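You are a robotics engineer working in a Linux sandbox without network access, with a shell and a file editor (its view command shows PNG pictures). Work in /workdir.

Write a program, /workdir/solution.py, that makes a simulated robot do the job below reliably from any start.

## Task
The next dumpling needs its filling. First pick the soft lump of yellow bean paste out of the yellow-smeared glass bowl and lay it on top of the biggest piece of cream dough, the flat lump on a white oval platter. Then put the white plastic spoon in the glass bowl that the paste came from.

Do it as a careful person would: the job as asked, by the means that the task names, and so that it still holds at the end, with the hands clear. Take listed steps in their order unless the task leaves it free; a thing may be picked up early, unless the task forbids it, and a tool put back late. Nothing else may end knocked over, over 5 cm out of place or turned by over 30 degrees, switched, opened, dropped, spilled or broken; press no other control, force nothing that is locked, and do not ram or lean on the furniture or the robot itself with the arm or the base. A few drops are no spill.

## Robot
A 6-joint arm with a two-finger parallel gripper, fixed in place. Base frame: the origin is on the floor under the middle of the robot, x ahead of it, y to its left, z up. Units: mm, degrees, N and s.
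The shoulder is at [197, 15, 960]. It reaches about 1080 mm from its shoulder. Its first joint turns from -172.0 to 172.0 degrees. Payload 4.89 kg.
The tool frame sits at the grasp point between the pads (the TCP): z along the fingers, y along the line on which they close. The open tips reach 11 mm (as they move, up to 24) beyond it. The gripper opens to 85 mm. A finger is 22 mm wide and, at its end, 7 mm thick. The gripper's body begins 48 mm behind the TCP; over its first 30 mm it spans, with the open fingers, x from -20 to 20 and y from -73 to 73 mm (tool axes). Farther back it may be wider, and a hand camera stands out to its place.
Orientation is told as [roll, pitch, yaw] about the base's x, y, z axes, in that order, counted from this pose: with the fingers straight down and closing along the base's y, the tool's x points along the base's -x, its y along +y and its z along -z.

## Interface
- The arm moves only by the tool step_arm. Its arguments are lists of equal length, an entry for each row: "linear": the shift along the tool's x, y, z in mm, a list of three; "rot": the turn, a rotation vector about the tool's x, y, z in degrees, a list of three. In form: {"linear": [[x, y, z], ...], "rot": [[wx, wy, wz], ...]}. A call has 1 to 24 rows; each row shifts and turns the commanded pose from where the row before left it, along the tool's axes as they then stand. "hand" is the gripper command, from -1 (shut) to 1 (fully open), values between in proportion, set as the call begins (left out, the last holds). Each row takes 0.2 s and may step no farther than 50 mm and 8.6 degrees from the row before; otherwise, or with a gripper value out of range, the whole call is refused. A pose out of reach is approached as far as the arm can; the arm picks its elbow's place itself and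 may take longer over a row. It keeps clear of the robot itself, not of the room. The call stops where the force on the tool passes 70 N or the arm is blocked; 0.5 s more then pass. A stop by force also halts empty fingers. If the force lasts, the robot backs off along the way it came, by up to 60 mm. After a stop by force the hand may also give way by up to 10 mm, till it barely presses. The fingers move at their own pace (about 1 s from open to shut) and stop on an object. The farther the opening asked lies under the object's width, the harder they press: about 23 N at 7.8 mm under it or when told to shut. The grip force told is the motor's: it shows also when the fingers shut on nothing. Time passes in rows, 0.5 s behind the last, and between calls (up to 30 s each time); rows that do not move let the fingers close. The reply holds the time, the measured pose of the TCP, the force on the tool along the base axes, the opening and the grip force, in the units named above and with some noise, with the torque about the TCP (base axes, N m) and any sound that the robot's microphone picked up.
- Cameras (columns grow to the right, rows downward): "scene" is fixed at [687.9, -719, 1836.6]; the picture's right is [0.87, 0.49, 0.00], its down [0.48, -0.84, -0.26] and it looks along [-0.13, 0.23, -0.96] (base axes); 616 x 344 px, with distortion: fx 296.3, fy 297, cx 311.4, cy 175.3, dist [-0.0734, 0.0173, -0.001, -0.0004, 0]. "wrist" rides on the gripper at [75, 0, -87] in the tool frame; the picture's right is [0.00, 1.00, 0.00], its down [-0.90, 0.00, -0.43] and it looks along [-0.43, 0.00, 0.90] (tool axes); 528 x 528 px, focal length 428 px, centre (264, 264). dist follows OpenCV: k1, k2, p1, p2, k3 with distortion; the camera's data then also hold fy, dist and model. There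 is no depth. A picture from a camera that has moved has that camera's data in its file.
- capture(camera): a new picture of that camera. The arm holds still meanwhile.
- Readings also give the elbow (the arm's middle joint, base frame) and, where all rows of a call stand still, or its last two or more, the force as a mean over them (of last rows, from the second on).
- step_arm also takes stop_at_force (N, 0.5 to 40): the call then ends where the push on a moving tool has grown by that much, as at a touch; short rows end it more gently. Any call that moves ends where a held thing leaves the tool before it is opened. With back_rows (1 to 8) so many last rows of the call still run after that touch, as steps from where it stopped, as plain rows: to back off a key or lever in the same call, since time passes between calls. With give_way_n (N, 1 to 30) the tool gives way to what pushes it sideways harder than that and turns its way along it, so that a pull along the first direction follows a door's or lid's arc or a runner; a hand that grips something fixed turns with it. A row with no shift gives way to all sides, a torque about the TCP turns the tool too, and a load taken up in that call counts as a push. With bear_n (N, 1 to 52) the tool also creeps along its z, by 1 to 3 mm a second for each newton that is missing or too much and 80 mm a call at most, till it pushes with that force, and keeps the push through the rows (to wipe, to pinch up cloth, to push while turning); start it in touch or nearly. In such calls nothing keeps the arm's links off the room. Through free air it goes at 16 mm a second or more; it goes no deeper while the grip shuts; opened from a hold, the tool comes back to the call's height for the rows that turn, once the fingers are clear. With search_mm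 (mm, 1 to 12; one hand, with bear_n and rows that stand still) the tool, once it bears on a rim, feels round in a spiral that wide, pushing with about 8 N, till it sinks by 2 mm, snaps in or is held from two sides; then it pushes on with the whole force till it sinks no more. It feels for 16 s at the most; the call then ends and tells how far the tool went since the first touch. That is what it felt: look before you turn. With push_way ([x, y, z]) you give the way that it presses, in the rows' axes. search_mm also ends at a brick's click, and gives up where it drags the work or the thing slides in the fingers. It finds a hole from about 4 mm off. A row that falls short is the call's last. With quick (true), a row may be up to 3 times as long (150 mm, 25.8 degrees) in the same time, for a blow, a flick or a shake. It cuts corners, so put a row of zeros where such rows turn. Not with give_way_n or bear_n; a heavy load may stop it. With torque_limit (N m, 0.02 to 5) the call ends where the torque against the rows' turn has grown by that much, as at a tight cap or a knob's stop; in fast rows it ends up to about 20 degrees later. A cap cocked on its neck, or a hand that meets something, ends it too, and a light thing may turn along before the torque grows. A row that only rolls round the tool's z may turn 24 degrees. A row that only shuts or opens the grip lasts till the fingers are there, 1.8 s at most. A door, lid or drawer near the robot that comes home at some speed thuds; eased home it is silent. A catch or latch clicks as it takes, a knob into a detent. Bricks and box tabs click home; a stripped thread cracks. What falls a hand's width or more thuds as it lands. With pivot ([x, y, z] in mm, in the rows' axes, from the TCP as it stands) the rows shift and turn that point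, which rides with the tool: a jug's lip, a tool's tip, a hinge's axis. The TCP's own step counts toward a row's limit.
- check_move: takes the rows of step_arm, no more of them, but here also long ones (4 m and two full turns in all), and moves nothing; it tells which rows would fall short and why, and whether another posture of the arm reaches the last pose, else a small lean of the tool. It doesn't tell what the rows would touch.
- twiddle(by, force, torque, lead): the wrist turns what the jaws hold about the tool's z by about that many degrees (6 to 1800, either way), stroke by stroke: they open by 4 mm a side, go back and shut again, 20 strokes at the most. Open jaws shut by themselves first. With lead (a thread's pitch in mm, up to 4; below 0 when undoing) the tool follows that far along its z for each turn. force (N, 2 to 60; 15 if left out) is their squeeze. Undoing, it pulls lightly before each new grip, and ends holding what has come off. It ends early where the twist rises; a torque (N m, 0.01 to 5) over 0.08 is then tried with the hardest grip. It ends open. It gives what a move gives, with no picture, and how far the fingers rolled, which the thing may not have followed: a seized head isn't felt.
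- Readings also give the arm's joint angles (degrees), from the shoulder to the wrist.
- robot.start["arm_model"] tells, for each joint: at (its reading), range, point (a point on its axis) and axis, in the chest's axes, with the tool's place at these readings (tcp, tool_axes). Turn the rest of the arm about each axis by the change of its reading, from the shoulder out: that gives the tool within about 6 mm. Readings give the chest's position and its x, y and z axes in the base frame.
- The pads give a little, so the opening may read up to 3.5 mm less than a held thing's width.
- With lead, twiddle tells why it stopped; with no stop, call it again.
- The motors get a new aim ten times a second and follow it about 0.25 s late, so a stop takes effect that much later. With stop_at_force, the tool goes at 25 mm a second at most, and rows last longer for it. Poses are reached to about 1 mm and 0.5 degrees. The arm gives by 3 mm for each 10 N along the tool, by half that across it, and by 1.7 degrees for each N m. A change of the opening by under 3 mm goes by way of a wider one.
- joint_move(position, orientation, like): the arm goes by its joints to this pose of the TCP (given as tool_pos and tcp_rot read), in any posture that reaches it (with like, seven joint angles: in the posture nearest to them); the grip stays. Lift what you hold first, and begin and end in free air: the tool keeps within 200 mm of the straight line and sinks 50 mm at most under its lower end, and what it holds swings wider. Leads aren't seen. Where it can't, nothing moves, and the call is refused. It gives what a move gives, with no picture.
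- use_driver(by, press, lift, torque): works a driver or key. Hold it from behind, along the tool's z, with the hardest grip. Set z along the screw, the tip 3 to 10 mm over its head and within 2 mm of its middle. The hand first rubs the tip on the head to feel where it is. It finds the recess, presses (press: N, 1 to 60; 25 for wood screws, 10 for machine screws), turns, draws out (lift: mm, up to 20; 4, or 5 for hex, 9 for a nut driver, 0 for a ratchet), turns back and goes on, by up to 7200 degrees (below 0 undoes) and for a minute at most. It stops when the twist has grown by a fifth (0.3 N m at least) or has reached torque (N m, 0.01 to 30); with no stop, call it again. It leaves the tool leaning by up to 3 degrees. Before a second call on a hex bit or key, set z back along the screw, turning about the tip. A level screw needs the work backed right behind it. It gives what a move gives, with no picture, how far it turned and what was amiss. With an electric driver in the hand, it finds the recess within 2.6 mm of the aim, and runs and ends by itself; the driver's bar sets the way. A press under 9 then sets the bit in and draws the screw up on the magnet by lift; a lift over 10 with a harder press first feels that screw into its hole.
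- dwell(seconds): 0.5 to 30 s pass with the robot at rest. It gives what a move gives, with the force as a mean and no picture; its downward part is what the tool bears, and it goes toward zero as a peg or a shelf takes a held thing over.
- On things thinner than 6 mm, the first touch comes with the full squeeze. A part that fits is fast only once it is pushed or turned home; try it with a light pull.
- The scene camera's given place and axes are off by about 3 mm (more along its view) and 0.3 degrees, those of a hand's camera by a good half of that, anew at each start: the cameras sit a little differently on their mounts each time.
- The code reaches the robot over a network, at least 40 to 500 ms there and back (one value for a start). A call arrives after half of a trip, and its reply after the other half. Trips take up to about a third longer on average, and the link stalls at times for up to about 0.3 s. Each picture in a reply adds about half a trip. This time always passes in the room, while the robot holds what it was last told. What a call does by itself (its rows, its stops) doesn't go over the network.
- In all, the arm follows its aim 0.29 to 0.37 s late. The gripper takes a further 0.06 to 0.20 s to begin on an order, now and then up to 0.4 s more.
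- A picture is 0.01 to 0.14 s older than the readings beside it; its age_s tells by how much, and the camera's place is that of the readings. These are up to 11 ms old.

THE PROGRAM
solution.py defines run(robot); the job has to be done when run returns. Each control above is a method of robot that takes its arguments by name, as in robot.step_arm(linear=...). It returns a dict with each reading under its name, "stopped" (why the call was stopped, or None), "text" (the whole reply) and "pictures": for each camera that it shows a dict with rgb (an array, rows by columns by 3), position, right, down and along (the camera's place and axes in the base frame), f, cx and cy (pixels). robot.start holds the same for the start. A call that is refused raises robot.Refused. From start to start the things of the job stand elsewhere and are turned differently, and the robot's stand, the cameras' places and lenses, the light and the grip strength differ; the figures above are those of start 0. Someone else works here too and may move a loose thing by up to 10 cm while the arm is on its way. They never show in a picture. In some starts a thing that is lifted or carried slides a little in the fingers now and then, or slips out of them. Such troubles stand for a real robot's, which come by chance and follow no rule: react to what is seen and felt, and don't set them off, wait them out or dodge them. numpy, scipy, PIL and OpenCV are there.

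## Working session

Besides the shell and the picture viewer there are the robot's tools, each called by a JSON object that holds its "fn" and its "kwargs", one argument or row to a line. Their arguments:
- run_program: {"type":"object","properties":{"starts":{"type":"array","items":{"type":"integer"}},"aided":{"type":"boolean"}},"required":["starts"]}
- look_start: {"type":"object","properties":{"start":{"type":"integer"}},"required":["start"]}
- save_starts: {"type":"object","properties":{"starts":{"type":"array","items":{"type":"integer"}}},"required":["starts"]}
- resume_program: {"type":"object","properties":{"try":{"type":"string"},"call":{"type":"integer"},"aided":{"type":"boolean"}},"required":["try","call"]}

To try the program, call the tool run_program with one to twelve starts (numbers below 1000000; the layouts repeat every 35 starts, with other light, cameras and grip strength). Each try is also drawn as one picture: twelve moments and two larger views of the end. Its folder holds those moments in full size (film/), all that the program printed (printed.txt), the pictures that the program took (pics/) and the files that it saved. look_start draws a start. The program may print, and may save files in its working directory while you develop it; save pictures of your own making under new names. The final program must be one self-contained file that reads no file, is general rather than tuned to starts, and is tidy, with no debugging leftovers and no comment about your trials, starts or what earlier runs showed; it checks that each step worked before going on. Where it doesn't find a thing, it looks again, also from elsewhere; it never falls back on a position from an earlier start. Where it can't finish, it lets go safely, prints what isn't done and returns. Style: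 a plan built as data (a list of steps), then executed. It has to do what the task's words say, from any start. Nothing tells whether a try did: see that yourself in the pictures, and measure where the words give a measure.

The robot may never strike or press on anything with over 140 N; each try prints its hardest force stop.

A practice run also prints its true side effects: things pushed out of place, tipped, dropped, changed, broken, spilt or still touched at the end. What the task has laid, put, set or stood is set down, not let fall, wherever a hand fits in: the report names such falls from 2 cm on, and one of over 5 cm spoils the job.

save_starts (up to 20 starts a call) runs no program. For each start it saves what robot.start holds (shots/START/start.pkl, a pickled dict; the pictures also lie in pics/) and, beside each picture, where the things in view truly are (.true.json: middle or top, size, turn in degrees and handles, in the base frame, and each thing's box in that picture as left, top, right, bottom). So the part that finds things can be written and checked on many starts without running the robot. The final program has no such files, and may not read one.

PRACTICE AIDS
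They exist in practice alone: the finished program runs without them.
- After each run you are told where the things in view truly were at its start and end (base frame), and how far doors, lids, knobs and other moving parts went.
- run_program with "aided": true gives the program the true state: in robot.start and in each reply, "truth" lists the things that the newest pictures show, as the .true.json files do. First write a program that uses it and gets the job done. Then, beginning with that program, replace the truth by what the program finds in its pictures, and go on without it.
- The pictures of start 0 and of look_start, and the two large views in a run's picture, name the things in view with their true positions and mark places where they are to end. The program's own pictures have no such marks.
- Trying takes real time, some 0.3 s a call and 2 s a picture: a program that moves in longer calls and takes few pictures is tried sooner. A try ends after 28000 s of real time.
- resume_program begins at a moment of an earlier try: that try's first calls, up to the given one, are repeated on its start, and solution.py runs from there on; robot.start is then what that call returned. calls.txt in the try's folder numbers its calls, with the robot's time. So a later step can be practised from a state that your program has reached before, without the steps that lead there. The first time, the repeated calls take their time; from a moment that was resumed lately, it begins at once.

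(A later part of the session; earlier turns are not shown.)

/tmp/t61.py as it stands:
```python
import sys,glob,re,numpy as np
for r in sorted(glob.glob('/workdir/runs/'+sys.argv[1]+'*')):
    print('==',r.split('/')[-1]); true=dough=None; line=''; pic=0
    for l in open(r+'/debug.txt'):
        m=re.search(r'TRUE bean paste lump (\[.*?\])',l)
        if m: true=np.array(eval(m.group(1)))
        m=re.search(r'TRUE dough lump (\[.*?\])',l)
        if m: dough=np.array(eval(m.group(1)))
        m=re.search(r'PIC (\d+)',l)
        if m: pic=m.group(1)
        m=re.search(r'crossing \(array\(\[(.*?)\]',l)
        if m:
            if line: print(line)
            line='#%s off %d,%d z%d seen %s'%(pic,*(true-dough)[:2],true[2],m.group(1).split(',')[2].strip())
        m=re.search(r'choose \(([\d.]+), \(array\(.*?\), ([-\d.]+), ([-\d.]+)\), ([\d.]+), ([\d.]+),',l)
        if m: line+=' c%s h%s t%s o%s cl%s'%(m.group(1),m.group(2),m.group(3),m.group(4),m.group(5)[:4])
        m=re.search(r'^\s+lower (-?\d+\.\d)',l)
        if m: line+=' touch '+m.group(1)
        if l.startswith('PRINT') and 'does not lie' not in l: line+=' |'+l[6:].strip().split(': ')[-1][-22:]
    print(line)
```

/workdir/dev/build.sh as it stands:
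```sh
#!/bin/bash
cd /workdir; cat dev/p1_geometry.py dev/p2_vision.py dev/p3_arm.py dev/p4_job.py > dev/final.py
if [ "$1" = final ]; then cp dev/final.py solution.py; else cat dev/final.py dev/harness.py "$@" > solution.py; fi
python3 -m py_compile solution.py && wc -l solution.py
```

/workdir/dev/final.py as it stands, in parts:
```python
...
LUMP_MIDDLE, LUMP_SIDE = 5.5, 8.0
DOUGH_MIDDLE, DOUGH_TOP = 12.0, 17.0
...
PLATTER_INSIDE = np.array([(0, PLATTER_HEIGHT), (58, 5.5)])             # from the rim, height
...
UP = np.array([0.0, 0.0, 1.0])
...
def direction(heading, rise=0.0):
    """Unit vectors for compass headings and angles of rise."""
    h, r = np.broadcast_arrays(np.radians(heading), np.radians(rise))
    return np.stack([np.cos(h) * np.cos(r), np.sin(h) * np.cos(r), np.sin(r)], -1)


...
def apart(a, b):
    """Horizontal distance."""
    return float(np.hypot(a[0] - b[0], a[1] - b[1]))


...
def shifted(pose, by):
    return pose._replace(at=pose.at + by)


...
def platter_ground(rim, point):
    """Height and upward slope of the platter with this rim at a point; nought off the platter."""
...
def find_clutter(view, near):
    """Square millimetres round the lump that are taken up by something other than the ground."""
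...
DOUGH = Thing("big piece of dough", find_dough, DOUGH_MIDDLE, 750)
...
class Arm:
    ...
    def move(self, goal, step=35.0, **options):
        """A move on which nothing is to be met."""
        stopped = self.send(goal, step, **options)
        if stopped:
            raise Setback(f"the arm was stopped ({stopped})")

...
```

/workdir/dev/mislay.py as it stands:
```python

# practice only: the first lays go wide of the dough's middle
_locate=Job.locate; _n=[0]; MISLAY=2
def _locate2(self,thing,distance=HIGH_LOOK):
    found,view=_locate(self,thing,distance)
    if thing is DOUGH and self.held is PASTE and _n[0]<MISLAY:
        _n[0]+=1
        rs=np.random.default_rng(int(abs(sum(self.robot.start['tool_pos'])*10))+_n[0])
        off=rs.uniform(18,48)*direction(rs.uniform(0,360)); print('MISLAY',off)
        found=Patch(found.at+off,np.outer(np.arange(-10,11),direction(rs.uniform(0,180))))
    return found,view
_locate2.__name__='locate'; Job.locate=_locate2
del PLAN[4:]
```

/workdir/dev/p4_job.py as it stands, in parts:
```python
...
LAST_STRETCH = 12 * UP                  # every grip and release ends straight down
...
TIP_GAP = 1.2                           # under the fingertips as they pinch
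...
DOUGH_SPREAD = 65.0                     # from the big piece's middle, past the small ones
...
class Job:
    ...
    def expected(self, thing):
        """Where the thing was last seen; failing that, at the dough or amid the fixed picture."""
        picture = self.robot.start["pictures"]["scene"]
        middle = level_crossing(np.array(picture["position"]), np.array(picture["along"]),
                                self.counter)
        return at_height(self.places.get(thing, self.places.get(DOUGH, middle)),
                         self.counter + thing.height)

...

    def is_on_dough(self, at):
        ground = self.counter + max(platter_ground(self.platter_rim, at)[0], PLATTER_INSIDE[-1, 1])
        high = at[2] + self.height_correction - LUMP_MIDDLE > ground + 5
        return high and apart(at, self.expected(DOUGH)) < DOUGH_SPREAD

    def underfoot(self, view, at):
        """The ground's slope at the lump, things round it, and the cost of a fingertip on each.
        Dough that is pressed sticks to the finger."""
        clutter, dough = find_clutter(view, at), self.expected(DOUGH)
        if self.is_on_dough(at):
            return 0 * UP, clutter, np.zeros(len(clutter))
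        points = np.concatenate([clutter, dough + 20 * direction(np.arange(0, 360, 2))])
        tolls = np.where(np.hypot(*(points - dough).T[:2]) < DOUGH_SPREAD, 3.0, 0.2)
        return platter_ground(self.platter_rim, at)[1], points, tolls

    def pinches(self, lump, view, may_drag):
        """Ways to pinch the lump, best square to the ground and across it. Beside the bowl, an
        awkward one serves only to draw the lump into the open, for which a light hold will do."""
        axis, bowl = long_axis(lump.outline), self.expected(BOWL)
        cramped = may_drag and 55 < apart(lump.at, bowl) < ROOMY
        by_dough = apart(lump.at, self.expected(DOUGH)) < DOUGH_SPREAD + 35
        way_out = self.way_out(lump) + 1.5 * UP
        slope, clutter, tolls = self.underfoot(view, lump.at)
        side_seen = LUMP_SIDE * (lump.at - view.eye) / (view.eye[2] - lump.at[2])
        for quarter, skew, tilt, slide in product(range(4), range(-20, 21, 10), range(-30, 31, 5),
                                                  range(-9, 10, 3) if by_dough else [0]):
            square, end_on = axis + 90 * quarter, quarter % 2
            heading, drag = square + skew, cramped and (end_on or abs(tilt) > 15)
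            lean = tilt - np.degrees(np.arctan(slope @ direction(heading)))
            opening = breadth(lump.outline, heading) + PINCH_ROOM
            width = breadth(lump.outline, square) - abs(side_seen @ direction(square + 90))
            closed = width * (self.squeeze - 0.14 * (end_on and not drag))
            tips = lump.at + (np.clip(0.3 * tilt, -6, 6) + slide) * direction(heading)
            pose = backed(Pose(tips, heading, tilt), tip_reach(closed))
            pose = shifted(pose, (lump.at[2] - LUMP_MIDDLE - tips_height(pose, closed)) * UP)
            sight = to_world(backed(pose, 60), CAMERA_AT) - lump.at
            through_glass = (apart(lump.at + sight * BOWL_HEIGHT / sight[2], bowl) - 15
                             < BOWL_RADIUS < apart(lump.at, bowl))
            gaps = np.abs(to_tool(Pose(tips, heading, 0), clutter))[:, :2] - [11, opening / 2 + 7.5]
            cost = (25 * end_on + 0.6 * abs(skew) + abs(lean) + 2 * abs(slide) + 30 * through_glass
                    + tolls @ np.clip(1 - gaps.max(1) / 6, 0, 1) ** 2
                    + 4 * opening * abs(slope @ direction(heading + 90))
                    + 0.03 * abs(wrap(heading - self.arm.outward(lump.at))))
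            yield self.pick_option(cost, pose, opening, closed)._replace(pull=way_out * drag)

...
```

```bash
cd /workdir; python3 /tmp/t61.py 078
```

```text
== 078_start1
#3 off -7,-282 z805 seen 802.6 c0.2 h312.0 t0.0 o32.2 cl18.8 touch 1.9 |AY [-21.4 -19.7   0. ]
#10 off -24,-26 z817 seen 816.7 c1.0 h6.0 t0.0 o31.0 cl16.9 |ste is not in the hand
#15 off -24,-29 z816 seen 813.8 c32.0 h3.0 t-20.0 o31.8 cl16.9 touch 1.1 |AY [  1.  -19.2   0. ]
#22 off -3,-25 z819 seen 818.4 c2.2 h48.0 t0.0 o30.0 cl14.4 |ste is not in the hand
#27 off -2,-27 z818 seen 815.8 c17.3 h51.0 t-15.0 o30.1 cl13.8 |ste is not in the hand
#32 off -1,-30 z816 seen 813. c64.5 h62.0 t-30.0 o34.8 cl13.0 touch -2.7 |ste is not in the hand
#38 off 2,-31 z816 seen 813.5 c84.5 h245.0 t30.0 o32.5 cl12.4 touch -3.2 |ste is not in the hand |see that it lies there
== 078_start11
#3 off -7,-283 z805 seen 806.2 c0.2 h315.0 t0.0 o32.2 cl18.7 touch -1.7 |AY [ -7.8 -21.9   0. ]
#10 off -14,-29 z817 seen 820.6 c0.4 h348.0 t0.0 o28.9 cl15.5 |ste is not in the hand
#15 off -14,-29 z817 seen 820.1 c0.4 h348.0 t0.0 o30.1 cl15.9 |ste is not in the hand
#20 off -14,-29 z817 seen 821.1 c15.4 h348.0 t-15.0 o30.2 cl15.3 |ste is not in the hand
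#25 off -14,-29 z817 seen 819.8 c15.4 h348.0 t15.0 o30.2 cl14.5 |ste is not in the hand
#30 off -12,-32 z815 seen 818.7 c27.4 h255.0 t0.0 o48.8 cl22.8 |ste is not in the hand
#35 off -12,-32 z815 seen 816.9 c44.6 h252.0 t15.0 o44.5 cl20.1 touch -7.3 |AY [-23.   25.2   0. ] |see that it lies there
== 078_start13
#3 off -6,-282 z805 seen 801.9 c0.2 h315.0 t0.0 o32.6 cl19.1 touch 2.6 |ISLAY [-9.4 17.6  0. ]
#10 off -15,16 z817 seen 815.3 c2.0 h273.0 t0.0 o30.7 cl15.8 |ste is not in the hand
#15 off -15,16 z817 seen 813.7 c117.3 h343.0 t-20.0 o45.5 cl24.8 touch -4.3 |AY [ 29.5 -17.8   0. ]
#22 off 25,-20 z821 seen 817.4 c1.6 h285.0 t0.0 o31.4 cl16.0 |oon in the paste bowl.
== 078_start2
#3 off -6,-282 z805 seen 799.3 c5.4 h312.0 t5.0 o32.4 cl18.6 touch 5.1 |AY [-36.1  18.2   0. ] touch -0.3
#10 off -36,18 z814 seen 808.4 c64.5 h335.0 t-20.0 o43.2 cl22.8 touch 9.9 |ste is not in the hand
#15 off -34,21 z814 seen 808.2 c63.8 h335.0 t-20.0 o45.0 cl22.8 touch 10.1 |ste is not in the hand
#20 off -33,24 z813 seen 806.8 c79.5 h335.0 t-5.0 o44.9 cl22.0 touch 13.0 | down beside the paste
#23 off -33,24 z813 seen 808. c91.6 h305.0 t-25.0 o43.6 cl21.7 touch 11.7 | down beside the paste
#26 off -33,24 z813 seen 808.8 c58.3 h335.0 t-20.0 o44.5 cl21.5 touch 7.6 |ste is not in the hand
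#31 off -33,24 z813 seen 807.3 c99.8 h335.0 t10.0 o43.3 cl19.9 touch 12.7 | down beside the paste
#34 off -33,24 z813 seen 806.4 c77.9 h335.0 t-5.0 o42.9 cl19.7 touch 13.3 | down beside the paste
#37 off -33,24 z813 seen 805.6 c89.6 h305.0 t-25.0 o42.9 cl19.7 touch 12.9 | down beside the paste
#40 off -33,24 z813 seen 806.1 c57.2 h335.0 t-20.0 o43.3 cl19.9 touch 10.7 |ste is not in the hand
#45 off -31,26 z813 seen 806.1 c99.3 h332.0 t10.0 o42.4 cl19.4 touch 13.1 | down beside the paste
#48 off -31,26 z813 seen 806.7 c121.7 h332.0 t25.0 o42.2 cl19.4 touch 10.6 |ste is not in the hand
#54 off -30,28 z813 seen 808.2 c134.6 h286.0 t-10.0 o42.7 cl19.4 touch 16.9 | down beside the paste
#57 off -30,28 z813 seen 807.1 c116.6 h13.0 t-25.0 o36.7 cl16.1 touch 13.9 | down beside the paste |see that it lies there
== 078_start6
#3 off -6,-283 z805 seen 804.4 c0.3 h309.0 t0.0 o32.4 cl18.8 touch -0.1 |AY [ 18.9 -17.2   0. ]
#10 off 15,-23 z817 seen 816.8 c2.7 h246.0 t0.0 o30.7 cl15.7 |ste is not in the hand
#15 off 15,-23 z817 seen 816.9 c2.5 h252.0 t0.0 o31.9 cl16.1 |ste is not in the hand
#20 off 15,-23 z817 seen 815.9 c391.8 h262.0 t20.0 o33.9 cl15.4 touch -2.0 |AY [-43.6  -5.3   0. ]
#27 off -46,-14 z820 seen 821. c17.4 h1.0 t-30.0 o33.3 cl14.1 touch -0.0 |ste is not in the hand
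#33 off -46,-14 z820 seen 820.3 c20.9 h-1.0 t-15.0 o29.9 cl13.3 touch 5.0 |ste is not in the hand
#38 off -46,-14 z820 seen 820. c36.4 h-1.0 t0.0 o29.5 cl13.3 touch 6.7 |ste is not in the hand |see that it lies there
== 078_start9
#3 off -7,-283 z805 seen 802.3 c0.2 h315.0 t0.0 o32.2 cl18.7 touch 2.2 |AY [-38.2 -27.2   0. ] touch 4.7
#10 off -39,-28 z815 seen 812. c50.6 h365.0 t-25.0 o44.4 cl24.8 touch 2.3 |ste is not in the hand
#16 off -35,-28 z814 seen 811. c54.1 h365.0 t-25.0 o42.4 cl23.5 touch 2.6 |AY [ 24.2 -41.    0. ] |ste is not in the hand
#24 off 51,-73 z813 seen 810.8 c0.3 h342.0 t0.0 o31.5 cl16.4 touch -0.2 |oon in the paste bowl.
```

```bash
cd /workdir; python3 - <<'EOF'
p='/workdir/dev/p4_job.py'; s=open(p).read()
def rep(a,b):
    global s
    assert s.count(a)==1,(s.count(a),a); s=s.replace(a,b)
a=s.index('    def is_on_dough('); b=s.index('    def pinches(')
s=s[:a]+'''    def perch(self, at):
        """The height of the lump's underside if it lies or leans on dough."""
        ground = self.counter + max(platter_ground(self.platter_rim, at)[0], PLATTER_INSIDE[-1, 1])
        underside = at[2] + self.height_correction - LUMP_MIDDLE
        if underside > ground + 4 and apart(at, self.expected(DOUGH)) < DOUGH_SPREAD:
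            return min(underside, self.counter + DOUGH_TOP)
        return None

    def underfoot(self, view, at):
        """The ground's slope at the lump, things round it, and the cost of a fingertip on each.
        Dough that is pressed sticks to the finger."""
        dough, perch = self.expected(DOUGH), self.perch(at)
        points = np.concatenate([find_clutter(view, at), dough + 20 * direction(range(0, 360, 2))])
        tolls = np.where(np.hypot(*(points - dough).T[:2]) < DOUGH_SPREAD, 3.0, 0.2)
        if perch:
            return 0 * UP, points, tolls * ((self.counter + DOUGH_TOP - perch) / DOUGH_TOP) ** 2
        return platter_ground(self.platter_rim, at)[1], points, tolls

'''+s[b:]
rep('''        if self.is_on_dough(at):
            self.arm.move(shifted(pose, LAST_STRETCH), 5.0)
            return self.counter + DOUGH_TOP
''','''        if self.perch(at):
            self.arm.move(shifted(pose, LAST_STRETCH), 5.0)
            return self.perch(at) - TIP_GAP
''')
rep("            return min(underside, self.counter + DOUGH_TOP)\n","            return min(underside, self.counter + DOUGH_TOP)\n")
open(p,'w').write(s)
EOF
dev/build.sh dev/mislay.py; awk 'length>100' dev/final.py
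```

```text
1293 solution.py
```

{"fn": "run_program", "kwargs": {
  "starts": [1,6,11,13,16,17],
  "aided": true
}}

```text
start 1: the program ran to its end; ended at 227 s after 123 calls; force stops 0; side effects: none; picture: runs/079_start1/film.png
truly, at the start (base frame, mm): bean paste lump middle [635.0, -524.0, 805.0]; dough lump middle [642.0, -242.0, 810.0]; plastic spoon middle [753.0, -263.0, 823.0], turned -174.0 degrees; glass paste bowl middle [523.0, -620.0, 832.0], turned -140.0 degrees; dough piece middle [670.0, -245.0, 811.0]; dough piece middle [678.0, -263.0, 811.0]; oval platter middle [687.0, -288.0, 818.0], turned -150.0 degrees; leaf shred middle [476.0, -424.0, 801.0]; leaf shred middle [482.0, -433.0, 801.0]; untied leaf parcel middle [704.0, -375.0, 811.0]; untied leaf parcel middle [736.0, -345.0, 810.0]
truly, at the end (base frame, mm): bean paste lump middle [640.0, -246.0, 821.0]; dough lump middle [642.0, -242.0, 810.0]; plastic spoon middle [753.0, -264.0, 823.0], turned -174.0 degrees; glass paste bowl middle [523.0, -620.0, 832.0], turned -140.0 degrees; dough piece middle [670.0, -245.0, 811.0]; dough piece middle [679.0, -263.0, 810.0]; oval platter middle [687.0, -288.0, 818.0], turned -150.0 degrees; untied leaf parcel middle [736.0, -345.0, 810.0]; untied leaf parcel middle [704.0, -375.0, 811.0]; rice bowl middle [943.0, -417.0, 826.0], turned -135.0 degrees; glass oil bowl middle [886.0, -544.0, 832.0], turned -135.0 degrees
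truly, parts that move: top island drawer unit drawer slides from 0 (shut) to 475 (open) mm: 0 at the start, 0 to 0 on the way, 0 at the end; second island drawer unit drawer slides from 0 (shut) to 475 (open) mm: 0 at the start, 0 to 0 on the way, 0 at the end
MISLAY [-21.4 -19.7   0. ]
check paste: the paste does not lie on the dough
MISLAY [  1.  -19.2   0. ]
check paste: the paste does not lie on the dough
lay paste: the bean paste is not in the hand
check paste: the paste does not lie on the dough
lay paste: the bean paste is not in the hand
check paste: the paste does not lie on the dough
Done: the paste lies on the dough and the spoon in the paste bowl.

start 6: the program ran to its end; ended at 166 s after 86 calls; force stops 0; side effects: none; picture: runs/079_start6/film.png
truly, at the start (base frame, mm): bean paste lump middle [671.0, -560.0, 805.0]; dough lump middle [677.0, -277.0, 810.0]; plastic spoon middle [788.0, -298.0, 823.0], turned -174.0 degrees; glass paste bowl middle [541.0, -689.0, 832.0], turned -142.0 degrees; dinner plate middle [297.0, -820.0, 812.0], turned -135.0 degrees; tongs middle [135.0, -962.0, 815.0], turned -43.0 degrees
truly, at the end (base frame, mm): bean paste lump middle [674.0, -279.0, 821.0]; dough lump middle [677.0, -278.0, 810.0]; plastic spoon middle [791.0, -300.0, 823.0], turned -173.0 degrees; glass paste bowl middle [541.0, -689.0, 832.0], turned -142.0 degrees; dough piece middle [706.0, -280.0, 811.0]; dough piece middle [717.0, -298.0, 811.0]; oval platter middle [723.0, -323.0, 818.0], turned -150.0 degrees; untied leaf parcel middle [771.0, -380.0, 810.0]; untied leaf parcel middle [739.0, -410.0, 811.0]; rice bowl middle [978.0, -452.0, 826.0], turned -135.0 degrees; glass oil bowl middle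 [921.0, -579.0, 832.0], turned -135.0 degrees
truly, parts that move: top island drawer unit drawer slides from 0 (shut) to 475 (open) mm: 0 at the start, 0 to 0 on the way, 0 at the end; second island drawer unit drawer slides from 0 (shut) to 475 (open) mm: 0 at the start, 0 to 0 on the way, 0 at the end
MISLAY [ 18.9 -17.2   0. ]
check paste: the paste does not lie on the dough
MISLAY [-43.6  -5.3   0. ]
check paste: the paste does not lie on the dough
Done: the paste lies on the dough and the spoon in the paste bowl.

start 11: the program ran to its end; ended at 318 s after 178 calls; force stops 0; side effects: none; picture: runs/079_start11/film.png
truly, at the start (base frame, mm): bean paste lump middle [741.0, -560.0, 805.0]; dough lump middle [748.0, -277.0, 810.0]; plastic spoon middle [859.0, -298.0, 823.0], turned -174.0 degrees; glass paste bowl middle [727.0, -759.0, 832.0], turned -174.0 degrees; dough piece middle [776.0, -280.0, 811.0]; dough piece middle [784.0, -298.0, 811.0]; oval platter middle [793.0, -323.0, 818.0], turned -150.0 degrees
truly, at the end (base frame, mm): bean paste lump middle [729.0, -245.0, 813.0]; dough lump middle [748.0, -277.0, 810.0]; plastic spoon middle [859.0, -298.0, 823.0], turned -174.0 degrees; glass paste bowl middle [727.0, -759.0, 832.0], turned -174.0 degrees; dough piece middle [776.0, -280.0, 811.0]; dough piece middle [784.0, -298.0, 811.0]; oval platter middle [793.0, -323.0, 818.0], turned -150.0 degrees; untied leaf parcel middle [842.0, -380.0, 810.0]; untied leaf parcel middle [810.0, -410.0, 811.0]; top island drawer unit drawer middle [762.0, -531.0, 684.0], slid to 0.0 (shut 0.0, open 475.0); rice bowl middle [1049.0, -452.0, 826.0], turned -135.0 degrees
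truly, parts that move: top island drawer unit drawer slides from 0 (shut) to 475 (open) mm: 0 at the start, 0 to 0 on the way, 0 at the end; second island drawer unit drawer slides from 0 (shut) to 475 (open) mm: 0 at the start, 0 to 0 on the way, 0 at the end
MISLAY [ -7.8 -21.9   0. ]
check paste: the paste does not lie on the dough
MISLAY [-23.   25.2   0. ]
check paste: the paste does not lie on the dough
lay paste: the bean paste is not in the hand
check paste: the paste does not lie on the dough
lay paste: the bean paste is not in the hand
check paste: the paste does not lie on the dough
lay paste: the bean paste is not in the hand
check paste: the paste does not lie on the dough
lay paste: the bean paste is not in the hand
check paste: the paste does not lie on the dough
lay paste: the bean paste is not in the hand
check paste: the paste does not lie on the dough
Not done: pinch the bean paste; lay it on the biggest piece of dough; see that it lies there

start 13: the program ran to its end; ended at 217 s after 115 calls; force stops 0; side effects: none; picture: runs/079_start13/film.png
truly, at the start (base frame, mm): bean paste lump middle [706.0, -524.0, 805.0]; dough lump middle [712.0, -242.0, 810.0]; plastic spoon middle [824.0, -263.0, 823.0], turned -174.0 degrees; glass paste bowl middle [532.0, -643.0, 832.0], turned 143.0 degrees; leaf shred middle [547.0, -424.0, 801.0]; leaf shred middle [553.0, -433.0, 801.0]
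truly, at the end (base frame, mm): bean paste lump middle [711.0, -244.0, 822.0]; dough lump middle [712.0, -242.0, 810.0]; plastic spoon middle [824.0, -263.0, 823.0], turned -174.0 degrees; glass paste bowl middle [532.0, -643.0, 832.0], turned 143.0 degrees; dough piece middle [741.0, -246.0, 811.0]; dough piece middle [749.0, -263.0, 811.0]; oval platter middle [758.0, -288.0, 818.0], turned -150.0 degrees; untied leaf parcel middle [806.0, -345.0, 810.0]; untied leaf parcel middle [775.0, -374.0, 811.0]; rice bowl middle [1013.0, -417.0, 826.0], turned -135.0 degrees; tied leaf parcel middle [1054.0, -150.0, 810.0]; tied leaf parcel middle [1064.0, -182.0, 813.0]; leaf tie middle [1083.0, -225.0, 817.0]; glass oil bowl middle [956.0, -544.0, 832.0], turned -135.0 degrees
truly, parts that move: top island drawer unit drawer slides from 0 (shut) to 475 (open) mm: 0 at the start, 0 to 0 on the way, 0 at the end; second island drawer unit drawer slides from 0 (shut) to 475 (open) mm: 0 at the start, 0 to 0 on the way, 0 at the end; third island drawer unit drawer slides from 0 (shut) to 475 (open) mm: 0 at the start, 0 to 0 on the way, 0 at the end
MISLAY [-9.4 17.6  0. ]
check paste: the paste does not lie on the dough
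MISLAY [ 29.5 -17.8   0. ]
check paste: the paste does not lie on the dough
lay paste: the bean paste is not in the hand
check paste: the paste does not lie on the dough
lay paste: the bean paste is not in the hand
check paste: the paste does not lie on the dough
Done: the paste lies on the dough and the spoon in the paste bowl.

start 16: the program ran to its end; ended at 328 s after 186 calls; force stops 0; side effects: none; picture: runs/079_start16/film.png
truly, at the start (base frame, mm): bean paste lump middle [741.0, -560.0, 805.0]; dough lump middle [748.0, -277.0, 810.0]; plastic spoon middle [859.0, -298.0, 823.0], turned -174.0 degrees; glass paste bowl middle [704.0, -759.0, 832.0], turned -56.0 degrees; dinner plate middle [368.0, -820.0, 812.0], turned -135.0 degrees
truly, at the end (base frame, mm): bean paste lump middle [700.0, -294.0, 820.0]; dough lump middle [747.0, -277.0, 810.0]; plastic spoon middle [859.0, -298.0, 823.0], turned -174.0 degrees; glass paste bowl middle [704.0, -759.0, 832.0], turned -56.0 degrees; dough piece middle [776.0, -280.0, 811.0]; dough piece middle [784.0, -298.0, 811.0]; oval platter middle [793.0, -323.0, 818.0], turned -150.0 degrees; untied leaf parcel middle [810.0, -409.0, 811.0]; untied leaf parcel middle [841.0, -380.0, 810.0]; rice bowl middle [1049.0, -452.0, 826.0], turned -135.0 degrees; glass oil bowl middle [992.0, -579.0, 832.0], turned -135.0 degrees
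truly, parts that move: top island drawer unit drawer slides from 0 (shut) to 475 (open) mm: 0 at the start, 0 to 0 on the way, 0 at the end; second island drawer unit drawer slides from 0 (shut) to 475 (open) mm: 0 at the start, 0 to 0 on the way, 0 at the end
MISLAY [-44.7 -17.2   0. ]
check paste: the paste does not lie on the dough
lay paste: the bean paste is not in the hand
check paste: the paste does not lie on the dough
lay paste: the bean paste is not in the hand
check paste: the paste does not lie on the dough
lay paste: the bean paste is not in the hand
check paste: the paste does not lie on the dough
grip paste: the fingertips did not come down beside the paste
lay paste: the bean paste is not in the hand
check paste: the paste does not lie on the dough
lay paste: the bean paste is not in the hand
check paste: the paste does not lie on the dough
lay paste: the bean paste is not in the hand
check paste: the paste does not lie on the dough
Not done: pinch the bean paste; lay it on the biggest piece of dough; see that it lies there

start 17: the program ran to its end; ended at 178 s after 82 calls; force stops 0; side effects: none; picture: runs/079_start17/film.png
truly, at the start (base frame, mm): bean paste lump middle [706.0, -524.0, 805.0]; dough lump middle [712.0, -242.0, 810.0]; plastic spoon middle [824.0, -263.0, 823.0], turned -174.0 degrees; glass paste bowl middle [579.0, -632.0, 832.0], turned 179.0 degrees; dinner plate middle [332.0, -785.0, 812.0], turned -135.0 degrees; leaf shred middle [547.0, -424.0, 801.0]; leaf shred middle [553.0, -433.0, 801.0]; tongs middle [170.0, -927.0, 815.0], turned -43.0 degrees
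truly, at the end (base frame, mm): bean paste lump middle [710.0, -243.0, 826.0]; dough lump middle [712.0, -242.0, 810.0]; plastic spoon middle [824.0, -263.0, 823.0], turned -173.0 degrees; glass paste bowl middle [579.0, -632.0, 832.0], turned 179.0 degrees; dough piece middle [741.0, -245.0, 811.0]; dough piece middle [749.0, -263.0, 811.0]; oval platter middle [758.0, -288.0, 818.0], turned -150.0 degrees; untied leaf parcel middle [806.0, -345.0, 810.0]; untied leaf parcel middle [775.0, -374.0, 811.0]; rice bowl middle [1013.0, -417.0, 826.0], turned -135.0 degrees; tied leaf parcel middle [1054.0, -150.0, 810.0]; tied leaf parcel middle [1064.0, -182.0, 813.0]; leaf tie middle [1083.0, -225.0, 817.0]; glass oil bowl middle [956.0, -544.0, 832.0], turned -135.0 degrees
truly, parts that move: top island drawer unit drawer slides from 0 (shut) to 475 (open) mm: 0 at the start, 0 to 0 on the way, 0 at the end
MISLAY [-8.2 33.8  0. ]
check paste: the paste does not lie on the dough
MISLAY [ -7.6 -38.1   0. ]
lay paste: the bean paste is not in the hand
check paste: the paste does not lie on the dough
Done: the paste lies on the dough and the spoon in the paste bowl.
```

```bash
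cd /workdir; python3 /tmp/t61.py 079
```

```text
== 079_start1
#3 off -7,-282 z805 seen 802.8 c0.3 h309.0 t0.0 o32.2 cl18.7 touch 1.7 |AY [-21.4 -19.7   0. ]
#10 off -24,-25 z817 seen 816.4 c32.0 h20.0 t0.0 o34.1 cl17.1 |AY [  1.  -19.2   0. ]
#17 off 5,-27 z816 seen 815.8 c49.9 h250.0 t20.0 o32.4 cl15.6 |ste is not in the hand
#22 off 10,-27 z816 seen 815.6 c49.8 h270.0 t20.0 o32.0 cl16.3 |ste is not in the hand
#27 off 10,-27 z816 seen 814.5 c79.8 h270.0 t5.0 o32.0 cl15.5 |oon in the paste bowl.
== 079_start11
#3 off -7,-283 z805 seen 807.6 c0.2 h315.0 t0.0 o32.2 cl18.7 touch -3.0 |AY [ -7.8 -21.9   0. ]
#10 off -14,-29 z817 seen 820.6 c38.4 h258.0 t0.0 o46.0 cl24.9 |AY [-23.   25.2   0. ]
#17 off -21,28 z813 seen 814.5 c51.5 h-8.0 t-20.0 o35.6 cl17.8 touch 3.5 |ste is not in the hand
#22 off -21,28 z813 seen 815.5 c42.7 h-14.0 t-15.0 o37.3 cl18.4 touch 2.3 |ste is not in the hand
#27 off -21,28 z813 seen 816.4 c68.1 h-20.0 t0.0 o37.2 cl17.7 touch 5.4 |ste is not in the hand
#32 off -21,28 z813 seen 815.9 c33.3 h-20.0 t-15.0 o37.5 cl16.5 touch 0.5 |ste is not in the hand
#37 off -19,32 z813 seen 815.8 c45.5 h331.0 t0.0 o38.0 cl17.1 touch 4.5 |ste is not in the hand |see that it lies there
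== 079_start13
#3 off -6,-282 z805 seen 802.1 c0.2 h315.0 t0.0 o32.2 cl18.8 touch 2.4 |ISLAY [-9.4 17.6  0. ]
#10 off -14,16 z817 seen 815.6 c58.6 h299.0 t-20.0 o35.2 cl16.3 |AY [ 29.5 -17.8   0. ]
#17 off 28,-19 z822 seen 819.2 c2.3 h336.0 t0.0 o30.0 cl16.9 |ste is not in the hand
#22 off 28,-19 z822 seen 821.8 c0.1 h342.0 t0.0 o26.3 cl13.0 |ste is not in the hand
#27 off 28,-19 z822 seen 820.6 c15.1 h342.0 t-15.0 o26.4 cl12.4 |oon in the paste bowl.
== 079_start16
#3 off -7,-283 z805 seen 809.6 c0.2 h315.0 t0.0 o32.2 cl18.7 touch -4.7 |AY [-44.7 -17.2   0. ] touch 7.3
#10 off -49,-16 z821 seen 826. c43.8 h25.0 t-25.0 o34.4 cl15.9 touch 1.5 |ste is not in the hand
#15 off -49,-16 z821 seen 825.4 c47.4 h28.0 t-25.0 o36.4 cl16.3 touch 1.8 |ste is not in the hand
#20 off -49,-16 z821 seen 825.4 c57.4 h51.0 t-15.0 o32.4 cl15.8 touch 7.1 |ste is not in the hand
#25 off -49,-16 z821 seen 825.9 c70.7 h48.0 t0.0 o32.1 cl14.9 touch 11.8 | down beside the paste
#28 off -49,-16 z821 seen 824.3 c69.6 h341.0 t-25.0 o41.4 cl18.9 touch 4.3 |ste is not in the hand
#33 off -49,-16 z821 seen 823.7 c80.6 h58.0 t-30.0 o33.5 cl15.0 touch 5.9 |ste is not in the hand
#39 off -49,-16 z821 seen 824.2 c47.5 h28.0 t-25.0 o36.2 cl15.0 touch 3.9 |ste is not in the hand |see that it lies there
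== 079_start17
#3 off -6,-282 z805 seen 801.3 c0.2 h315.0 t0.0 o32.6 cl19.1 touch 3.1 |ISLAY [-8.2 33.8  0. ]
#10 off -10,34 z811 seen 810.2 c47.3 h309.0 t-10.0 o43.0 cl23.2 touch 0.8 |AY [ -7.6 -38.1   0. ] |ste is not in the hand
#17 off 2,-61 z817 seen 814.7 c1.9 h39.0 t0.0 o25.5 cl10.8 |oon in the paste bowl.
== 079_start6
#3 off -6,-283 z805 seen 804.4 c0.3 h309.0 t0.0 o32.4 cl18.8 touch 0.1 |AY [ 18.9 -17.2   0. ]
#10 off 15,-23 z817 seen 816.5 c81.7 h260.0 t20.0 o34.3 cl15.1 |AY [-43.6  -5.3   0. ]
#17 off -41,-11 z817 seen 816.3 c11.5 h-1.0 t-30.0 o31.7 cl16.3 touch 0.6 |oon in the paste bowl.
```

```bash
cd /workdir; dev/build.sh final; cp solution.py dev/final_v3.py; python3 -m pyflakes solution.py 2>/dev/null; cat /tmp/ends.py
```

```text
1233 solution.py
import sys,glob,numpy as np,cv2
from PIL import Image
out=[]
for r in sorted(glob.glob('/workdir/runs/'+sys.argv[1]+'_start*')):
    P=sorted(glob.glob(r+'/pics/*wrist.png'))
    a=np.array(Image.open(P[-1]).convert('RGB'))[145:305,184:344]
    b=np.array(Image.open(P[-2]).convert('RGB'))[65:385,104:424]
    im=np.hstack([cv2.resize(a,(200,200),interpolation=cv2.INTER_CUBIC),cv2.resize(b,(200,200),interpolation=cv2.INTER_AREA)])
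    cv2.putText(im,r.split('start')[-1],(4,14),0,0.5,(255,0,0),1); out.append(im)
while len(out)%3: out.append(np.zeros_like(out[0]))
Image.fromarray(np.vstack([np.hstack(out[i:i+3]) for i in range(0,len(out),3)])).save('/tmp/a.png')
```

{"fn": "run_program", "kwargs": {
  "starts": [151,152,153,154,155,156,157,158,159,160,161,162]
}}

```text
start 151: the program ran to its end; ended at 108 s after 55 calls; force stops 0; side effects: none; picture: runs/080_start151/film.png
truly, at the start (base frame, mm): bean paste lump middle [741.0, -560.0, 805.0]; dough lump middle [748.0, -277.0, 810.0]; plastic spoon middle [859.0, -298.0, 823.0], turned -174.0 degrees; glass paste bowl middle [727.0, -759.0, 832.0], turned -174.0 degrees
truly, at the end (base frame, mm): bean paste lump middle [747.0, -277.0, 821.0]; dough lump middle [748.0, -277.0, 810.0]; plastic spoon middle [738.0, -770.0, 832.0], turned 132.0 degrees; glass paste bowl middle [727.0, -759.0, 832.0], turned -174.0 degrees; dough piece middle [776.0, -280.0, 811.0]; dough piece middle [784.0, -298.0, 811.0]; oval platter middle [793.0, -323.0, 818.0], turned -150.0 degrees; untied leaf parcel middle [842.0, -380.0, 810.0]; untied leaf parcel middle [810.0, -410.0, 811.0]; rice bowl middle [1049.0, -452.0, 826.0], turned -135.0 degrees; tied leaf parcel middle [1089.0, -185.0, 810.0]; tied leaf parcel middle [1099.0, -218.0, 813.0]; leaf tie middle [1119.0, -260.0, 817.0]; glass oil bowl middle [992.0, -579.0, 832.0], turned -135.0 degrees
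truly, parts that move: top island drawer unit drawer slides from 0 (shut) to 475 (open) mm: 0 at the start, 0 to 0 on the way, 0 at the end
Done: the paste lies on the dough and the spoon in the paste bowl.

start 152: the program ran to its end; ended at 174 s after 82 calls; force stops 0; side effects: none; picture: runs/080_start152/film.png
truly, at the start (base frame, mm): bean paste lump middle [706.0, -595.0, 805.0]; dough lump middle [712.0, -313.0, 810.0]; plastic spoon middle [824.0, -334.0, 823.0], turned -174.0 degrees; glass paste bowl middle [620.0, -657.0, 832.0], turned -3.0 degrees; dough piece middle [741.0, -315.0, 811.0]; dough piece middle [749.0, -334.0, 811.0]; oval platter middle [758.0, -358.0, 818.0], turned -150.0 degrees
truly, at the end (base frame, mm): bean paste lump middle [713.0, -313.0, 821.0]; dough lump middle [712.0, -313.0, 810.0]; plastic spoon middle [630.0, -665.0, 831.0], turned 131.0 degrees; glass paste bowl middle [619.0, -657.0, 832.0], turned -3.0 degrees; dough piece middle [741.0, -315.0, 811.0]; dough piece middle [748.0, -334.0, 811.0]; oval platter middle [758.0, -358.0, 818.0], turned -150.0 degrees; untied leaf parcel middle [806.0, -415.0, 810.0]; untied leaf parcel middle [775.0, -445.0, 811.0]; rice bowl middle [1013.0, -487.0, 826.0], turned -135.0 degrees; tied leaf parcel middle [1054.0, -221.0, 810.0]; tied leaf parcel middle [1064.0, -253.0, 813.0]; leaf tie middle [1083.0, -296.0, 817.0]; glass oil bowl middle [956.0, -614.0, 832.0], turned -135.0 degrees; tied leaf parcel middle [1091.0, -224.0, 810.0]
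truly, parts that move: top island drawer unit drawer slides from 0 (shut) to 475 (open) mm: 0 at the start, 0 to 0 on the way, 0 at the end
Done: the paste lies on the dough and the spoon in the paste bowl.

start 153: the program ran to its end; ended at 102 s after 55 calls; force stops 0; side effects: none; picture: runs/080_start153/film.png
truly, at the start (base frame, mm): bean paste lump middle [706.0, -524.0, 805.0]; dough lump middle [712.0, -242.0, 810.0]; plastic spoon middle [824.0, -263.0, 823.0], turned -174.0 degrees; glass paste bowl middle [532.0, -643.0, 832.0], turned 143.0 degrees; dough piece middle [741.0, -245.0, 811.0]; dough piece middle [749.0, -263.0, 811.0]; oval platter middle [758.0, -288.0, 818.0], turned -150.0 degrees; untied leaf parcel middle [806.0, -345.0, 810.0]; untied leaf parcel middle [775.0, -374.0, 811.0]
truly, at the end (base frame, mm): bean paste lump middle [708.0, -244.0, 821.0]; dough lump middle [712.0, -242.0, 810.0]; plastic spoon middle [540.0, -654.0, 832.0], turned 127.0 degrees; glass paste bowl middle [532.0, -644.0, 832.0], turned 142.0 degrees; dough piece middle [741.0, -245.0, 811.0]; dough piece middle [749.0, -263.0, 811.0]; oval platter middle [758.0, -288.0, 818.0], turned -150.0 degrees; untied leaf parcel middle [806.0, -345.0, 810.0]; untied leaf parcel middle [775.0, -374.0, 811.0]; rice bowl middle [1013.0, -417.0, 826.0], turned -135.0 degrees; tied leaf parcel middle [1054.0, -150.0, 810.0]; tied leaf parcel middle [1064.0, -182.0, 813.0]; leaf tie middle [1083.0, -225.0, 817.0]; glass oil bowl middle [956.0, -544.0, 832.0], turned -135.0 degrees
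truly, parts that move: top island drawer unit drawer slides from 0 (shut) to 475 (open) mm: 0 at the start, 0 to 0 on the way, 0 at the end
Done: the paste lies on the dough and the spoon in the paste bowl.

start 154: the program ran to its end; ended at 155 s after 75 calls; force stops 0; side effects: none; picture: runs/080_start154/film.png
truly, at the start (base frame, mm): bean paste lump middle [741.0, -489.0, 805.0]; dough lump middle [748.0, -207.0, 810.0]; plastic spoon middle [859.0, -227.0, 823.0], turned -174.0 degrees; glass paste bowl middle [638.0, -539.0, 832.0], turned -151.0 degrees; dinner plate middle [368.0, -749.0, 812.0], turned -135.0 degrees; tongs middle [205.0, -891.0, 815.0], turned -43.0 degrees; leaf shred middle [583.0, -388.0, 801.0]; leaf shred middle [588.0, -397.0, 801.0]
truly, at the end (base frame, mm): bean paste lump middle [748.0, -206.0, 821.0]; dough lump middle [748.0, -207.0, 810.0]; plastic spoon middle [649.0, -545.0, 831.0], turned 139.0 degrees; glass paste bowl middle [639.0, -539.0, 832.0], turned -151.0 degrees; dough piece middle [776.0, -209.0, 811.0]; dough piece middle [784.0, -228.0, 811.0]; oval platter middle [793.0, -252.0, 818.0], turned -150.0 degrees; untied leaf parcel middle [842.0, -309.0, 810.0]; untied leaf parcel middle [810.0, -339.0, 811.0]; rice bowl middle [1049.0, -381.0, 826.0], turned -135.0 degrees; tied leaf parcel middle [1089.0, -115.0, 810.0]; tied leaf parcel middle [1099.0, -147.0, 813.0]; leaf tie middle [1119.0, -189.0, 817.0]; glass oil bowl middle [992.0, -508.0, 832.0], turned -135.0 degrees; tied leaf parcel middle [1127.0, -118.0, 810.0]
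Done: the paste lies on the dough and the spoon in the paste bowl.

start 155: the program ran to its end; ended at 146 s after 75 calls; force stops 0; side effects: none; picture: runs/080_start155/film.png
truly, at the start (base frame, mm): bean paste lump middle [741.0, -489.0, 805.0]; dough lump middle [748.0, -207.0, 810.0]; plastic spoon middle [859.0, -227.0, 823.0], turned -174.0 degrees; glass paste bowl middle [677.0, -602.0, 832.0], turned 70.0 degrees; leaf shred middle [583.0, -388.0, 801.0]; leaf shred middle [588.0, -397.0, 801.0]
truly, at the end (base frame, mm): bean paste lump middle [744.0, -208.0, 821.0]; dough lump middle [748.0, -207.0, 810.0]; plastic spoon middle [684.0, -609.0, 831.0], turned 136.0 degrees; glass paste bowl middle [677.0, -602.0, 832.0], turned 70.0 degrees; dough piece middle [776.0, -209.0, 811.0]; dough piece middle [784.0, -228.0, 811.0]; oval platter middle [793.0, -252.0, 818.0], turned -150.0 degrees; untied leaf parcel middle [842.0, -309.0, 810.0]; untied leaf parcel middle [810.0, -339.0, 811.0]; leaf shred middle [588.0, -397.0, 801.0]; rice bowl middle [1049.0, -381.0, 826.0], turned -135.0 degrees; glass oil bowl middle [992.0, -508.0, 832.0], turned -135.0 degrees
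truly, parts that move: top island drawer unit drawer slides from 0 (shut) to 475 (open) mm: 0 at the start, 0 to 0 on the way, 0 at the end; second island drawer unit drawer slides from 0 (shut) to 475 (open) mm: 0 at the start, 0 to 0 on the way, 0 at the end
Done: the paste lies on the dough and the spoon in the paste bowl.

start 156: the program ran to its end; ended at 101 s after 55 calls; force stops 0; side effects: none; picture: runs/080_start156/film.png
truly, at the start (base frame, mm): bean paste lump middle [741.0, -560.0, 805.0]; dough lump middle [748.0, -277.0, 810.0]; plastic spoon middle [859.0, -298.0, 823.0], turned -174.0 degrees; glass paste bowl middle [704.0, -759.0, 832.0], turned -56.0 degrees
truly, at the end (base frame, mm): bean paste lump middle [748.0, -281.0, 821.0]; dough lump middle [748.0, -277.0, 810.0]; plastic spoon middle [716.0, -774.0, 833.0], turned 130.0 degrees; glass paste bowl middle [705.0, -760.0, 832.0], turned -56.0 degrees; dough piece middle [776.0, -280.0, 811.0]; dough piece middle [784.0, -298.0, 811.0]; oval platter middle [793.0, -323.0, 818.0], turned -150.0 degrees; untied leaf parcel middle [842.0, -380.0, 810.0]; untied leaf parcel middle [810.0, -410.0, 811.0]; leaf shred middle [588.0, -468.0, 801.0]; rice bowl middle [1049.0, -452.0, 826.0], turned -135.0 degrees; glass oil bowl middle [992.0, -579.0, 832.0], turned -135.0 degrees
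truly, parts that move: top island drawer unit drawer slides from 0 (shut) to 475 (open) mm: 0 at the start, 0 to 0 on the way, 0 at the end
Done: the paste lies on the dough and the spoon in the paste bowl.

start 157: the program ran to its end; ended at 121 s after 55 calls; force stops 0; side effects: none; picture: runs/080_start157/film.png
truly, at the start (base frame, mm): bean paste lump middle [706.0, -524.0, 805.0]; dough lump middle [712.0, -242.0, 810.0]; plastic spoon middle [824.0, -263.0, 823.0], turned -174.0 degrees; glass paste bowl middle [579.0, -632.0, 832.0], turned 179.0 degrees; dough piece middle [741.0, -245.0, 811.0]; dough piece middle [749.0, -263.0, 811.0]; leaf shred middle [547.0, -424.0, 801.0]; leaf shred middle [553.0, -433.0, 801.0]; oval platter middle [758.0, -288.0, 818.0], turned -150.0 degrees; untied leaf parcel middle [775.0, -374.0, 811.0]; untied leaf parcel middle [806.0, -345.0, 810.0]
truly, at the end (base frame, mm): bean paste lump middle [713.0, -244.0, 821.0]; dough lump middle [712.0, -242.0, 810.0]; plastic spoon middle [585.0, -643.0, 831.0], turned 130.0 degrees; glass paste bowl middle [579.0, -633.0, 832.0], turned 179.0 degrees; dough piece middle [741.0, -245.0, 811.0]; dough piece middle [749.0, -263.0, 811.0]; oval platter middle [758.0, -287.0, 818.0], turned -151.0 degrees; untied leaf parcel middle [806.0, -345.0, 810.0]; untied leaf parcel middle [775.0, -374.0, 811.0]; rice bowl middle [1013.0, -417.0, 826.0], turned -135.0 degrees; glass oil bowl middle [956.0, -544.0, 832.0], turned -135.0 degrees
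truly, parts that move: top island drawer unit drawer slides from 0 (shut) to 475 (open) mm: 0 at the start, 0 to 0 on the way, 0 at the end
Done: the paste lies on the dough and the spoon in the paste bowl.

start 158: the program ran to its end; ended at 102 s after 55 calls; force stops 0; side effects: none; picture: runs/080_start158/film.png
truly, at the start (base frame, mm): bean paste lump middle [635.0, -524.0, 805.0]; dough lump middle [642.0, -242.0, 810.0]; plastic spoon middle [753.0, -263.0, 823.0], turned -174.0 degrees; glass paste bowl middle [596.0, -686.0, 832.0], turned -9.0 degrees; leaf shred middle [476.0, -424.0, 801.0]; leaf shred middle [482.0, -433.0, 801.0]
truly, at the end (base frame, mm): bean paste lump middle [640.0, -242.0, 821.0]; dough lump middle [642.0, -242.0, 810.0]; plastic spoon middle [607.0, -695.0, 832.0], turned 129.0 degrees; glass paste bowl middle [596.0, -686.0, 832.0], turned -9.0 degrees; dough piece middle [670.0, -245.0, 811.0]; dough piece middle [678.0, -263.0, 811.0]; oval platter middle [687.0, -288.0, 818.0], turned -150.0 degrees; untied leaf parcel middle [736.0, -345.0, 810.0]; untied leaf parcel middle [704.0, -375.0, 811.0]; rice bowl middle [943.0, -417.0, 826.0], turned -135.0 degrees; tied leaf parcel middle [983.0, -150.0, 810.0]; tied leaf parcel middle [993.0, -182.0, 813.0]; leaf tie middle [1013.0, -225.0, 817.0]; glass oil bowl middle [886.0, -544.0, 832.0], turned -135.0 degrees
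truly, parts that move: top island drawer unit drawer slides from 0 (shut) to 475 (open) mm: 0 at the start, 0 to 0 on the way, 0 at the end
Done: the paste lies on the dough and the spoon in the paste bowl.

start 159: the program ran to its end; ended at 170 s after 75 calls; force stops 0; side effects: none; picture: runs/080_start159/film.png
truly, at the start (base frame, mm): bean paste lump middle [741.0, -560.0, 805.0]; dough lump middle [748.0, -277.0, 810.0]; plastic spoon middle [859.0, -298.0, 823.0], turned -174.0 degrees; glass paste bowl middle [721.0, -680.0, 832.0], turned -168.0 degrees
truly, at the end (base frame, mm): bean paste lump middle [746.0, -280.0, 821.0]; dough lump middle [748.0, -277.0, 810.0]; plastic spoon middle [730.0, -693.0, 832.0], turned 135.0 degrees; glass paste bowl middle [722.0, -681.0, 832.0], turned -168.0 degrees; dough piece middle [776.0, -280.0, 811.0]; dough piece middle [784.0, -298.0, 811.0]; oval platter middle [793.0, -323.0, 818.0], turned -150.0 degrees; untied leaf parcel middle [842.0, -380.0, 810.0]; untied leaf parcel middle [810.0, -410.0, 811.0]; rice bowl middle [1049.0, -452.0, 826.0], turned -135.0 degrees; tied leaf parcel middle [1089.0, -185.0, 810.0]; tied leaf parcel middle [1099.0, -218.0, 813.0]; leaf tie middle [1119.0, -260.0, 817.0]; glass oil bowl middle [992.0, -579.0, 832.0], turned -135.0 degrees
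truly, parts that move: top island drawer unit drawer slides from 0 (shut) to 475 (open) mm: 0 at the start, 0 to 0 on the way, 0 at the end
Done: the paste lies on the dough and the spoon in the paste bowl.

start 160: the program ran to its end; ended at 152 s after 73 calls; force stops 0; side effects: none; picture: runs/080_start160/film.png
truly, at the start (base frame, mm): bean paste lump middle [706.0, -524.0, 805.0]; dough lump middle [712.0, -242.0, 810.0]; plastic spoon middle [824.0, -263.0, 823.0], turned -174.0 degrees; glass paste bowl middle [670.0, -621.0, 832.0], turned -136.0 degrees; leaf shred middle [547.0, -424.0, 801.0]; leaf shred middle [553.0, -433.0, 801.0]
truly, at the end (base frame, mm): bean paste lump middle [711.0, -244.0, 821.0]; dough lump middle [712.0, -242.0, 810.0]; plastic spoon middle [678.0, -629.0, 831.0], turned 135.0 degrees; glass paste bowl middle [671.0, -621.0, 832.0], turned -136.0 degrees; dough piece middle [741.0, -245.0, 811.0]; dough piece middle [749.0, -263.0, 811.0]; oval platter middle [758.0, -287.0, 818.0], turned -150.0 degrees; untied leaf parcel middle [806.0, -345.0, 810.0]; untied leaf parcel middle [775.0, -374.0, 811.0]; rice bowl middle [1013.0, -417.0, 826.0], turned -135.0 degrees; tied leaf parcel middle [1054.0, -150.0, 810.0]; tied leaf parcel middle [1064.0, -182.0, 813.0]; leaf tie middle [1083.0, -225.0, 817.0]; glass oil bowl middle [956.0, -544.0, 832.0], turned -135.0 degrees; tied leaf parcel middle [1091.0, -153.0, 810.0]
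truly, parts that move: top island drawer unit drawer slides from 0 (shut) to 475 (open) mm: 0 at the start, 0 to 0 on the way, 0 at the end
Done: the paste lies on the dough and the spoon in the paste bowl.

start 161: the program ran to its end; ended at 128 s after 55 calls; force stops 0; side effects: none; picture: runs/080_start161/film.png
truly, at the start (base frame, mm): bean paste lump middle [741.0, -489.0, 805.0]; dough lump middle [748.0, -207.0, 810.0]; plastic spoon middle [859.0, -227.0, 823.0], turned -174.0 degrees; glass paste bowl middle [693.0, -711.0, 832.0], turned -86.0 degrees
truly, at the end (base frame, mm): bean paste lump middle [742.0, -208.0, 821.0]; dough lump middle [748.0, -207.0, 810.0]; plastic spoon middle [699.0, -718.0, 831.0], turned 132.0 degrees; glass paste bowl middle [693.0, -711.0, 832.0], turned -86.0 degrees; dough piece middle [776.0, -209.0, 811.0]; dough piece middle [784.0, -228.0, 811.0]; oval platter middle [793.0, -252.0, 818.0], turned -150.0 degrees; untied leaf parcel middle [842.0, -309.0, 810.0]; untied leaf parcel middle [810.0, -339.0, 811.0]; rice bowl middle [1049.0, -381.0, 826.0], turned -135.0 degrees; tied leaf parcel middle [1089.0, -115.0, 810.0]; tied leaf parcel middle [1099.0, -147.0, 813.0]; leaf tie middle [1119.0, -189.0, 817.0]; glass oil bowl middle [992.0, -508.0, 832.0], turned -135.0 degrees
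truly, parts that move: top island drawer unit drawer slides from 0 (shut) to 475 (open) mm: 0 at the start, 0 to 0 on the way, 0 at the end; third island drawer unit drawer slides from 0 (shut) to 475 (open) mm: 0 at the start, 0 to 0 on the way, 0 at the end
Done: the paste lies on the dough and the spoon in the paste bowl.

start 162: the program ran to its end; ended at 104 s after 55 calls; force stops 0; side effects: none; picture: runs/080_start162/film.png
truly, at the start (base frame, mm): bean paste lump middle [741.0, -489.0, 805.0]; dough lump middle [748.0, -207.0, 810.0]; plastic spoon middle [859.0, -227.0, 823.0], turned -174.0 degrees; glass paste bowl middle [613.0, -648.0, 832.0], turned 48.0 degrees; dough piece middle [776.0, -209.0, 811.0]; dough piece middle [784.0, -228.0, 811.0]; oval platter middle [793.0, -252.0, 818.0], turned -150.0 degrees; leaf shred middle [583.0, -388.0, 801.0]; leaf shred middle [588.0, -397.0, 801.0]; untied leaf parcel middle [810.0, -339.0, 811.0]; untied leaf parcel middle [842.0, -309.0, 810.0]
truly, at the end (base frame, mm): bean paste lump middle [744.0, -206.0, 821.0]; dough lump middle [748.0, -207.0, 810.0]; plastic spoon middle [623.0, -659.0, 832.0], turned 131.0 degrees; glass paste bowl middle [613.0, -648.0, 832.0], turned 48.0 degrees; dough piece middle [776.0, -209.0, 811.0]; dough piece middle [784.0, -228.0, 811.0]; oval platter middle [793.0, -252.0, 818.0], turned -150.0 degrees; untied leaf parcel middle [842.0, -309.0, 810.0]; untied leaf parcel middle [810.0, -339.0, 811.0]; tie offcut middle [1065.0, -108.0, 814.0]; rice bowl middle [1049.0, -381.0, 826.0], turned -135.0 degrees; tied leaf parcel middle [1089.0, -115.0, 810.0]; glass oil bowl middle [992.0, -508.0, 832.0], turned -135.0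 degrees
truly, parts that move: top island drawer unit drawer slides from 0 (shut) to 475 (open) mm: 0 at the start, 0 to 0 on the way, 0 at the end
Done: the paste lies on the dough and the spoon in the paste bowl.
```

```bash
cd /workdir; python3 /tmp/ends.py 080
```

```text
(no output)
```

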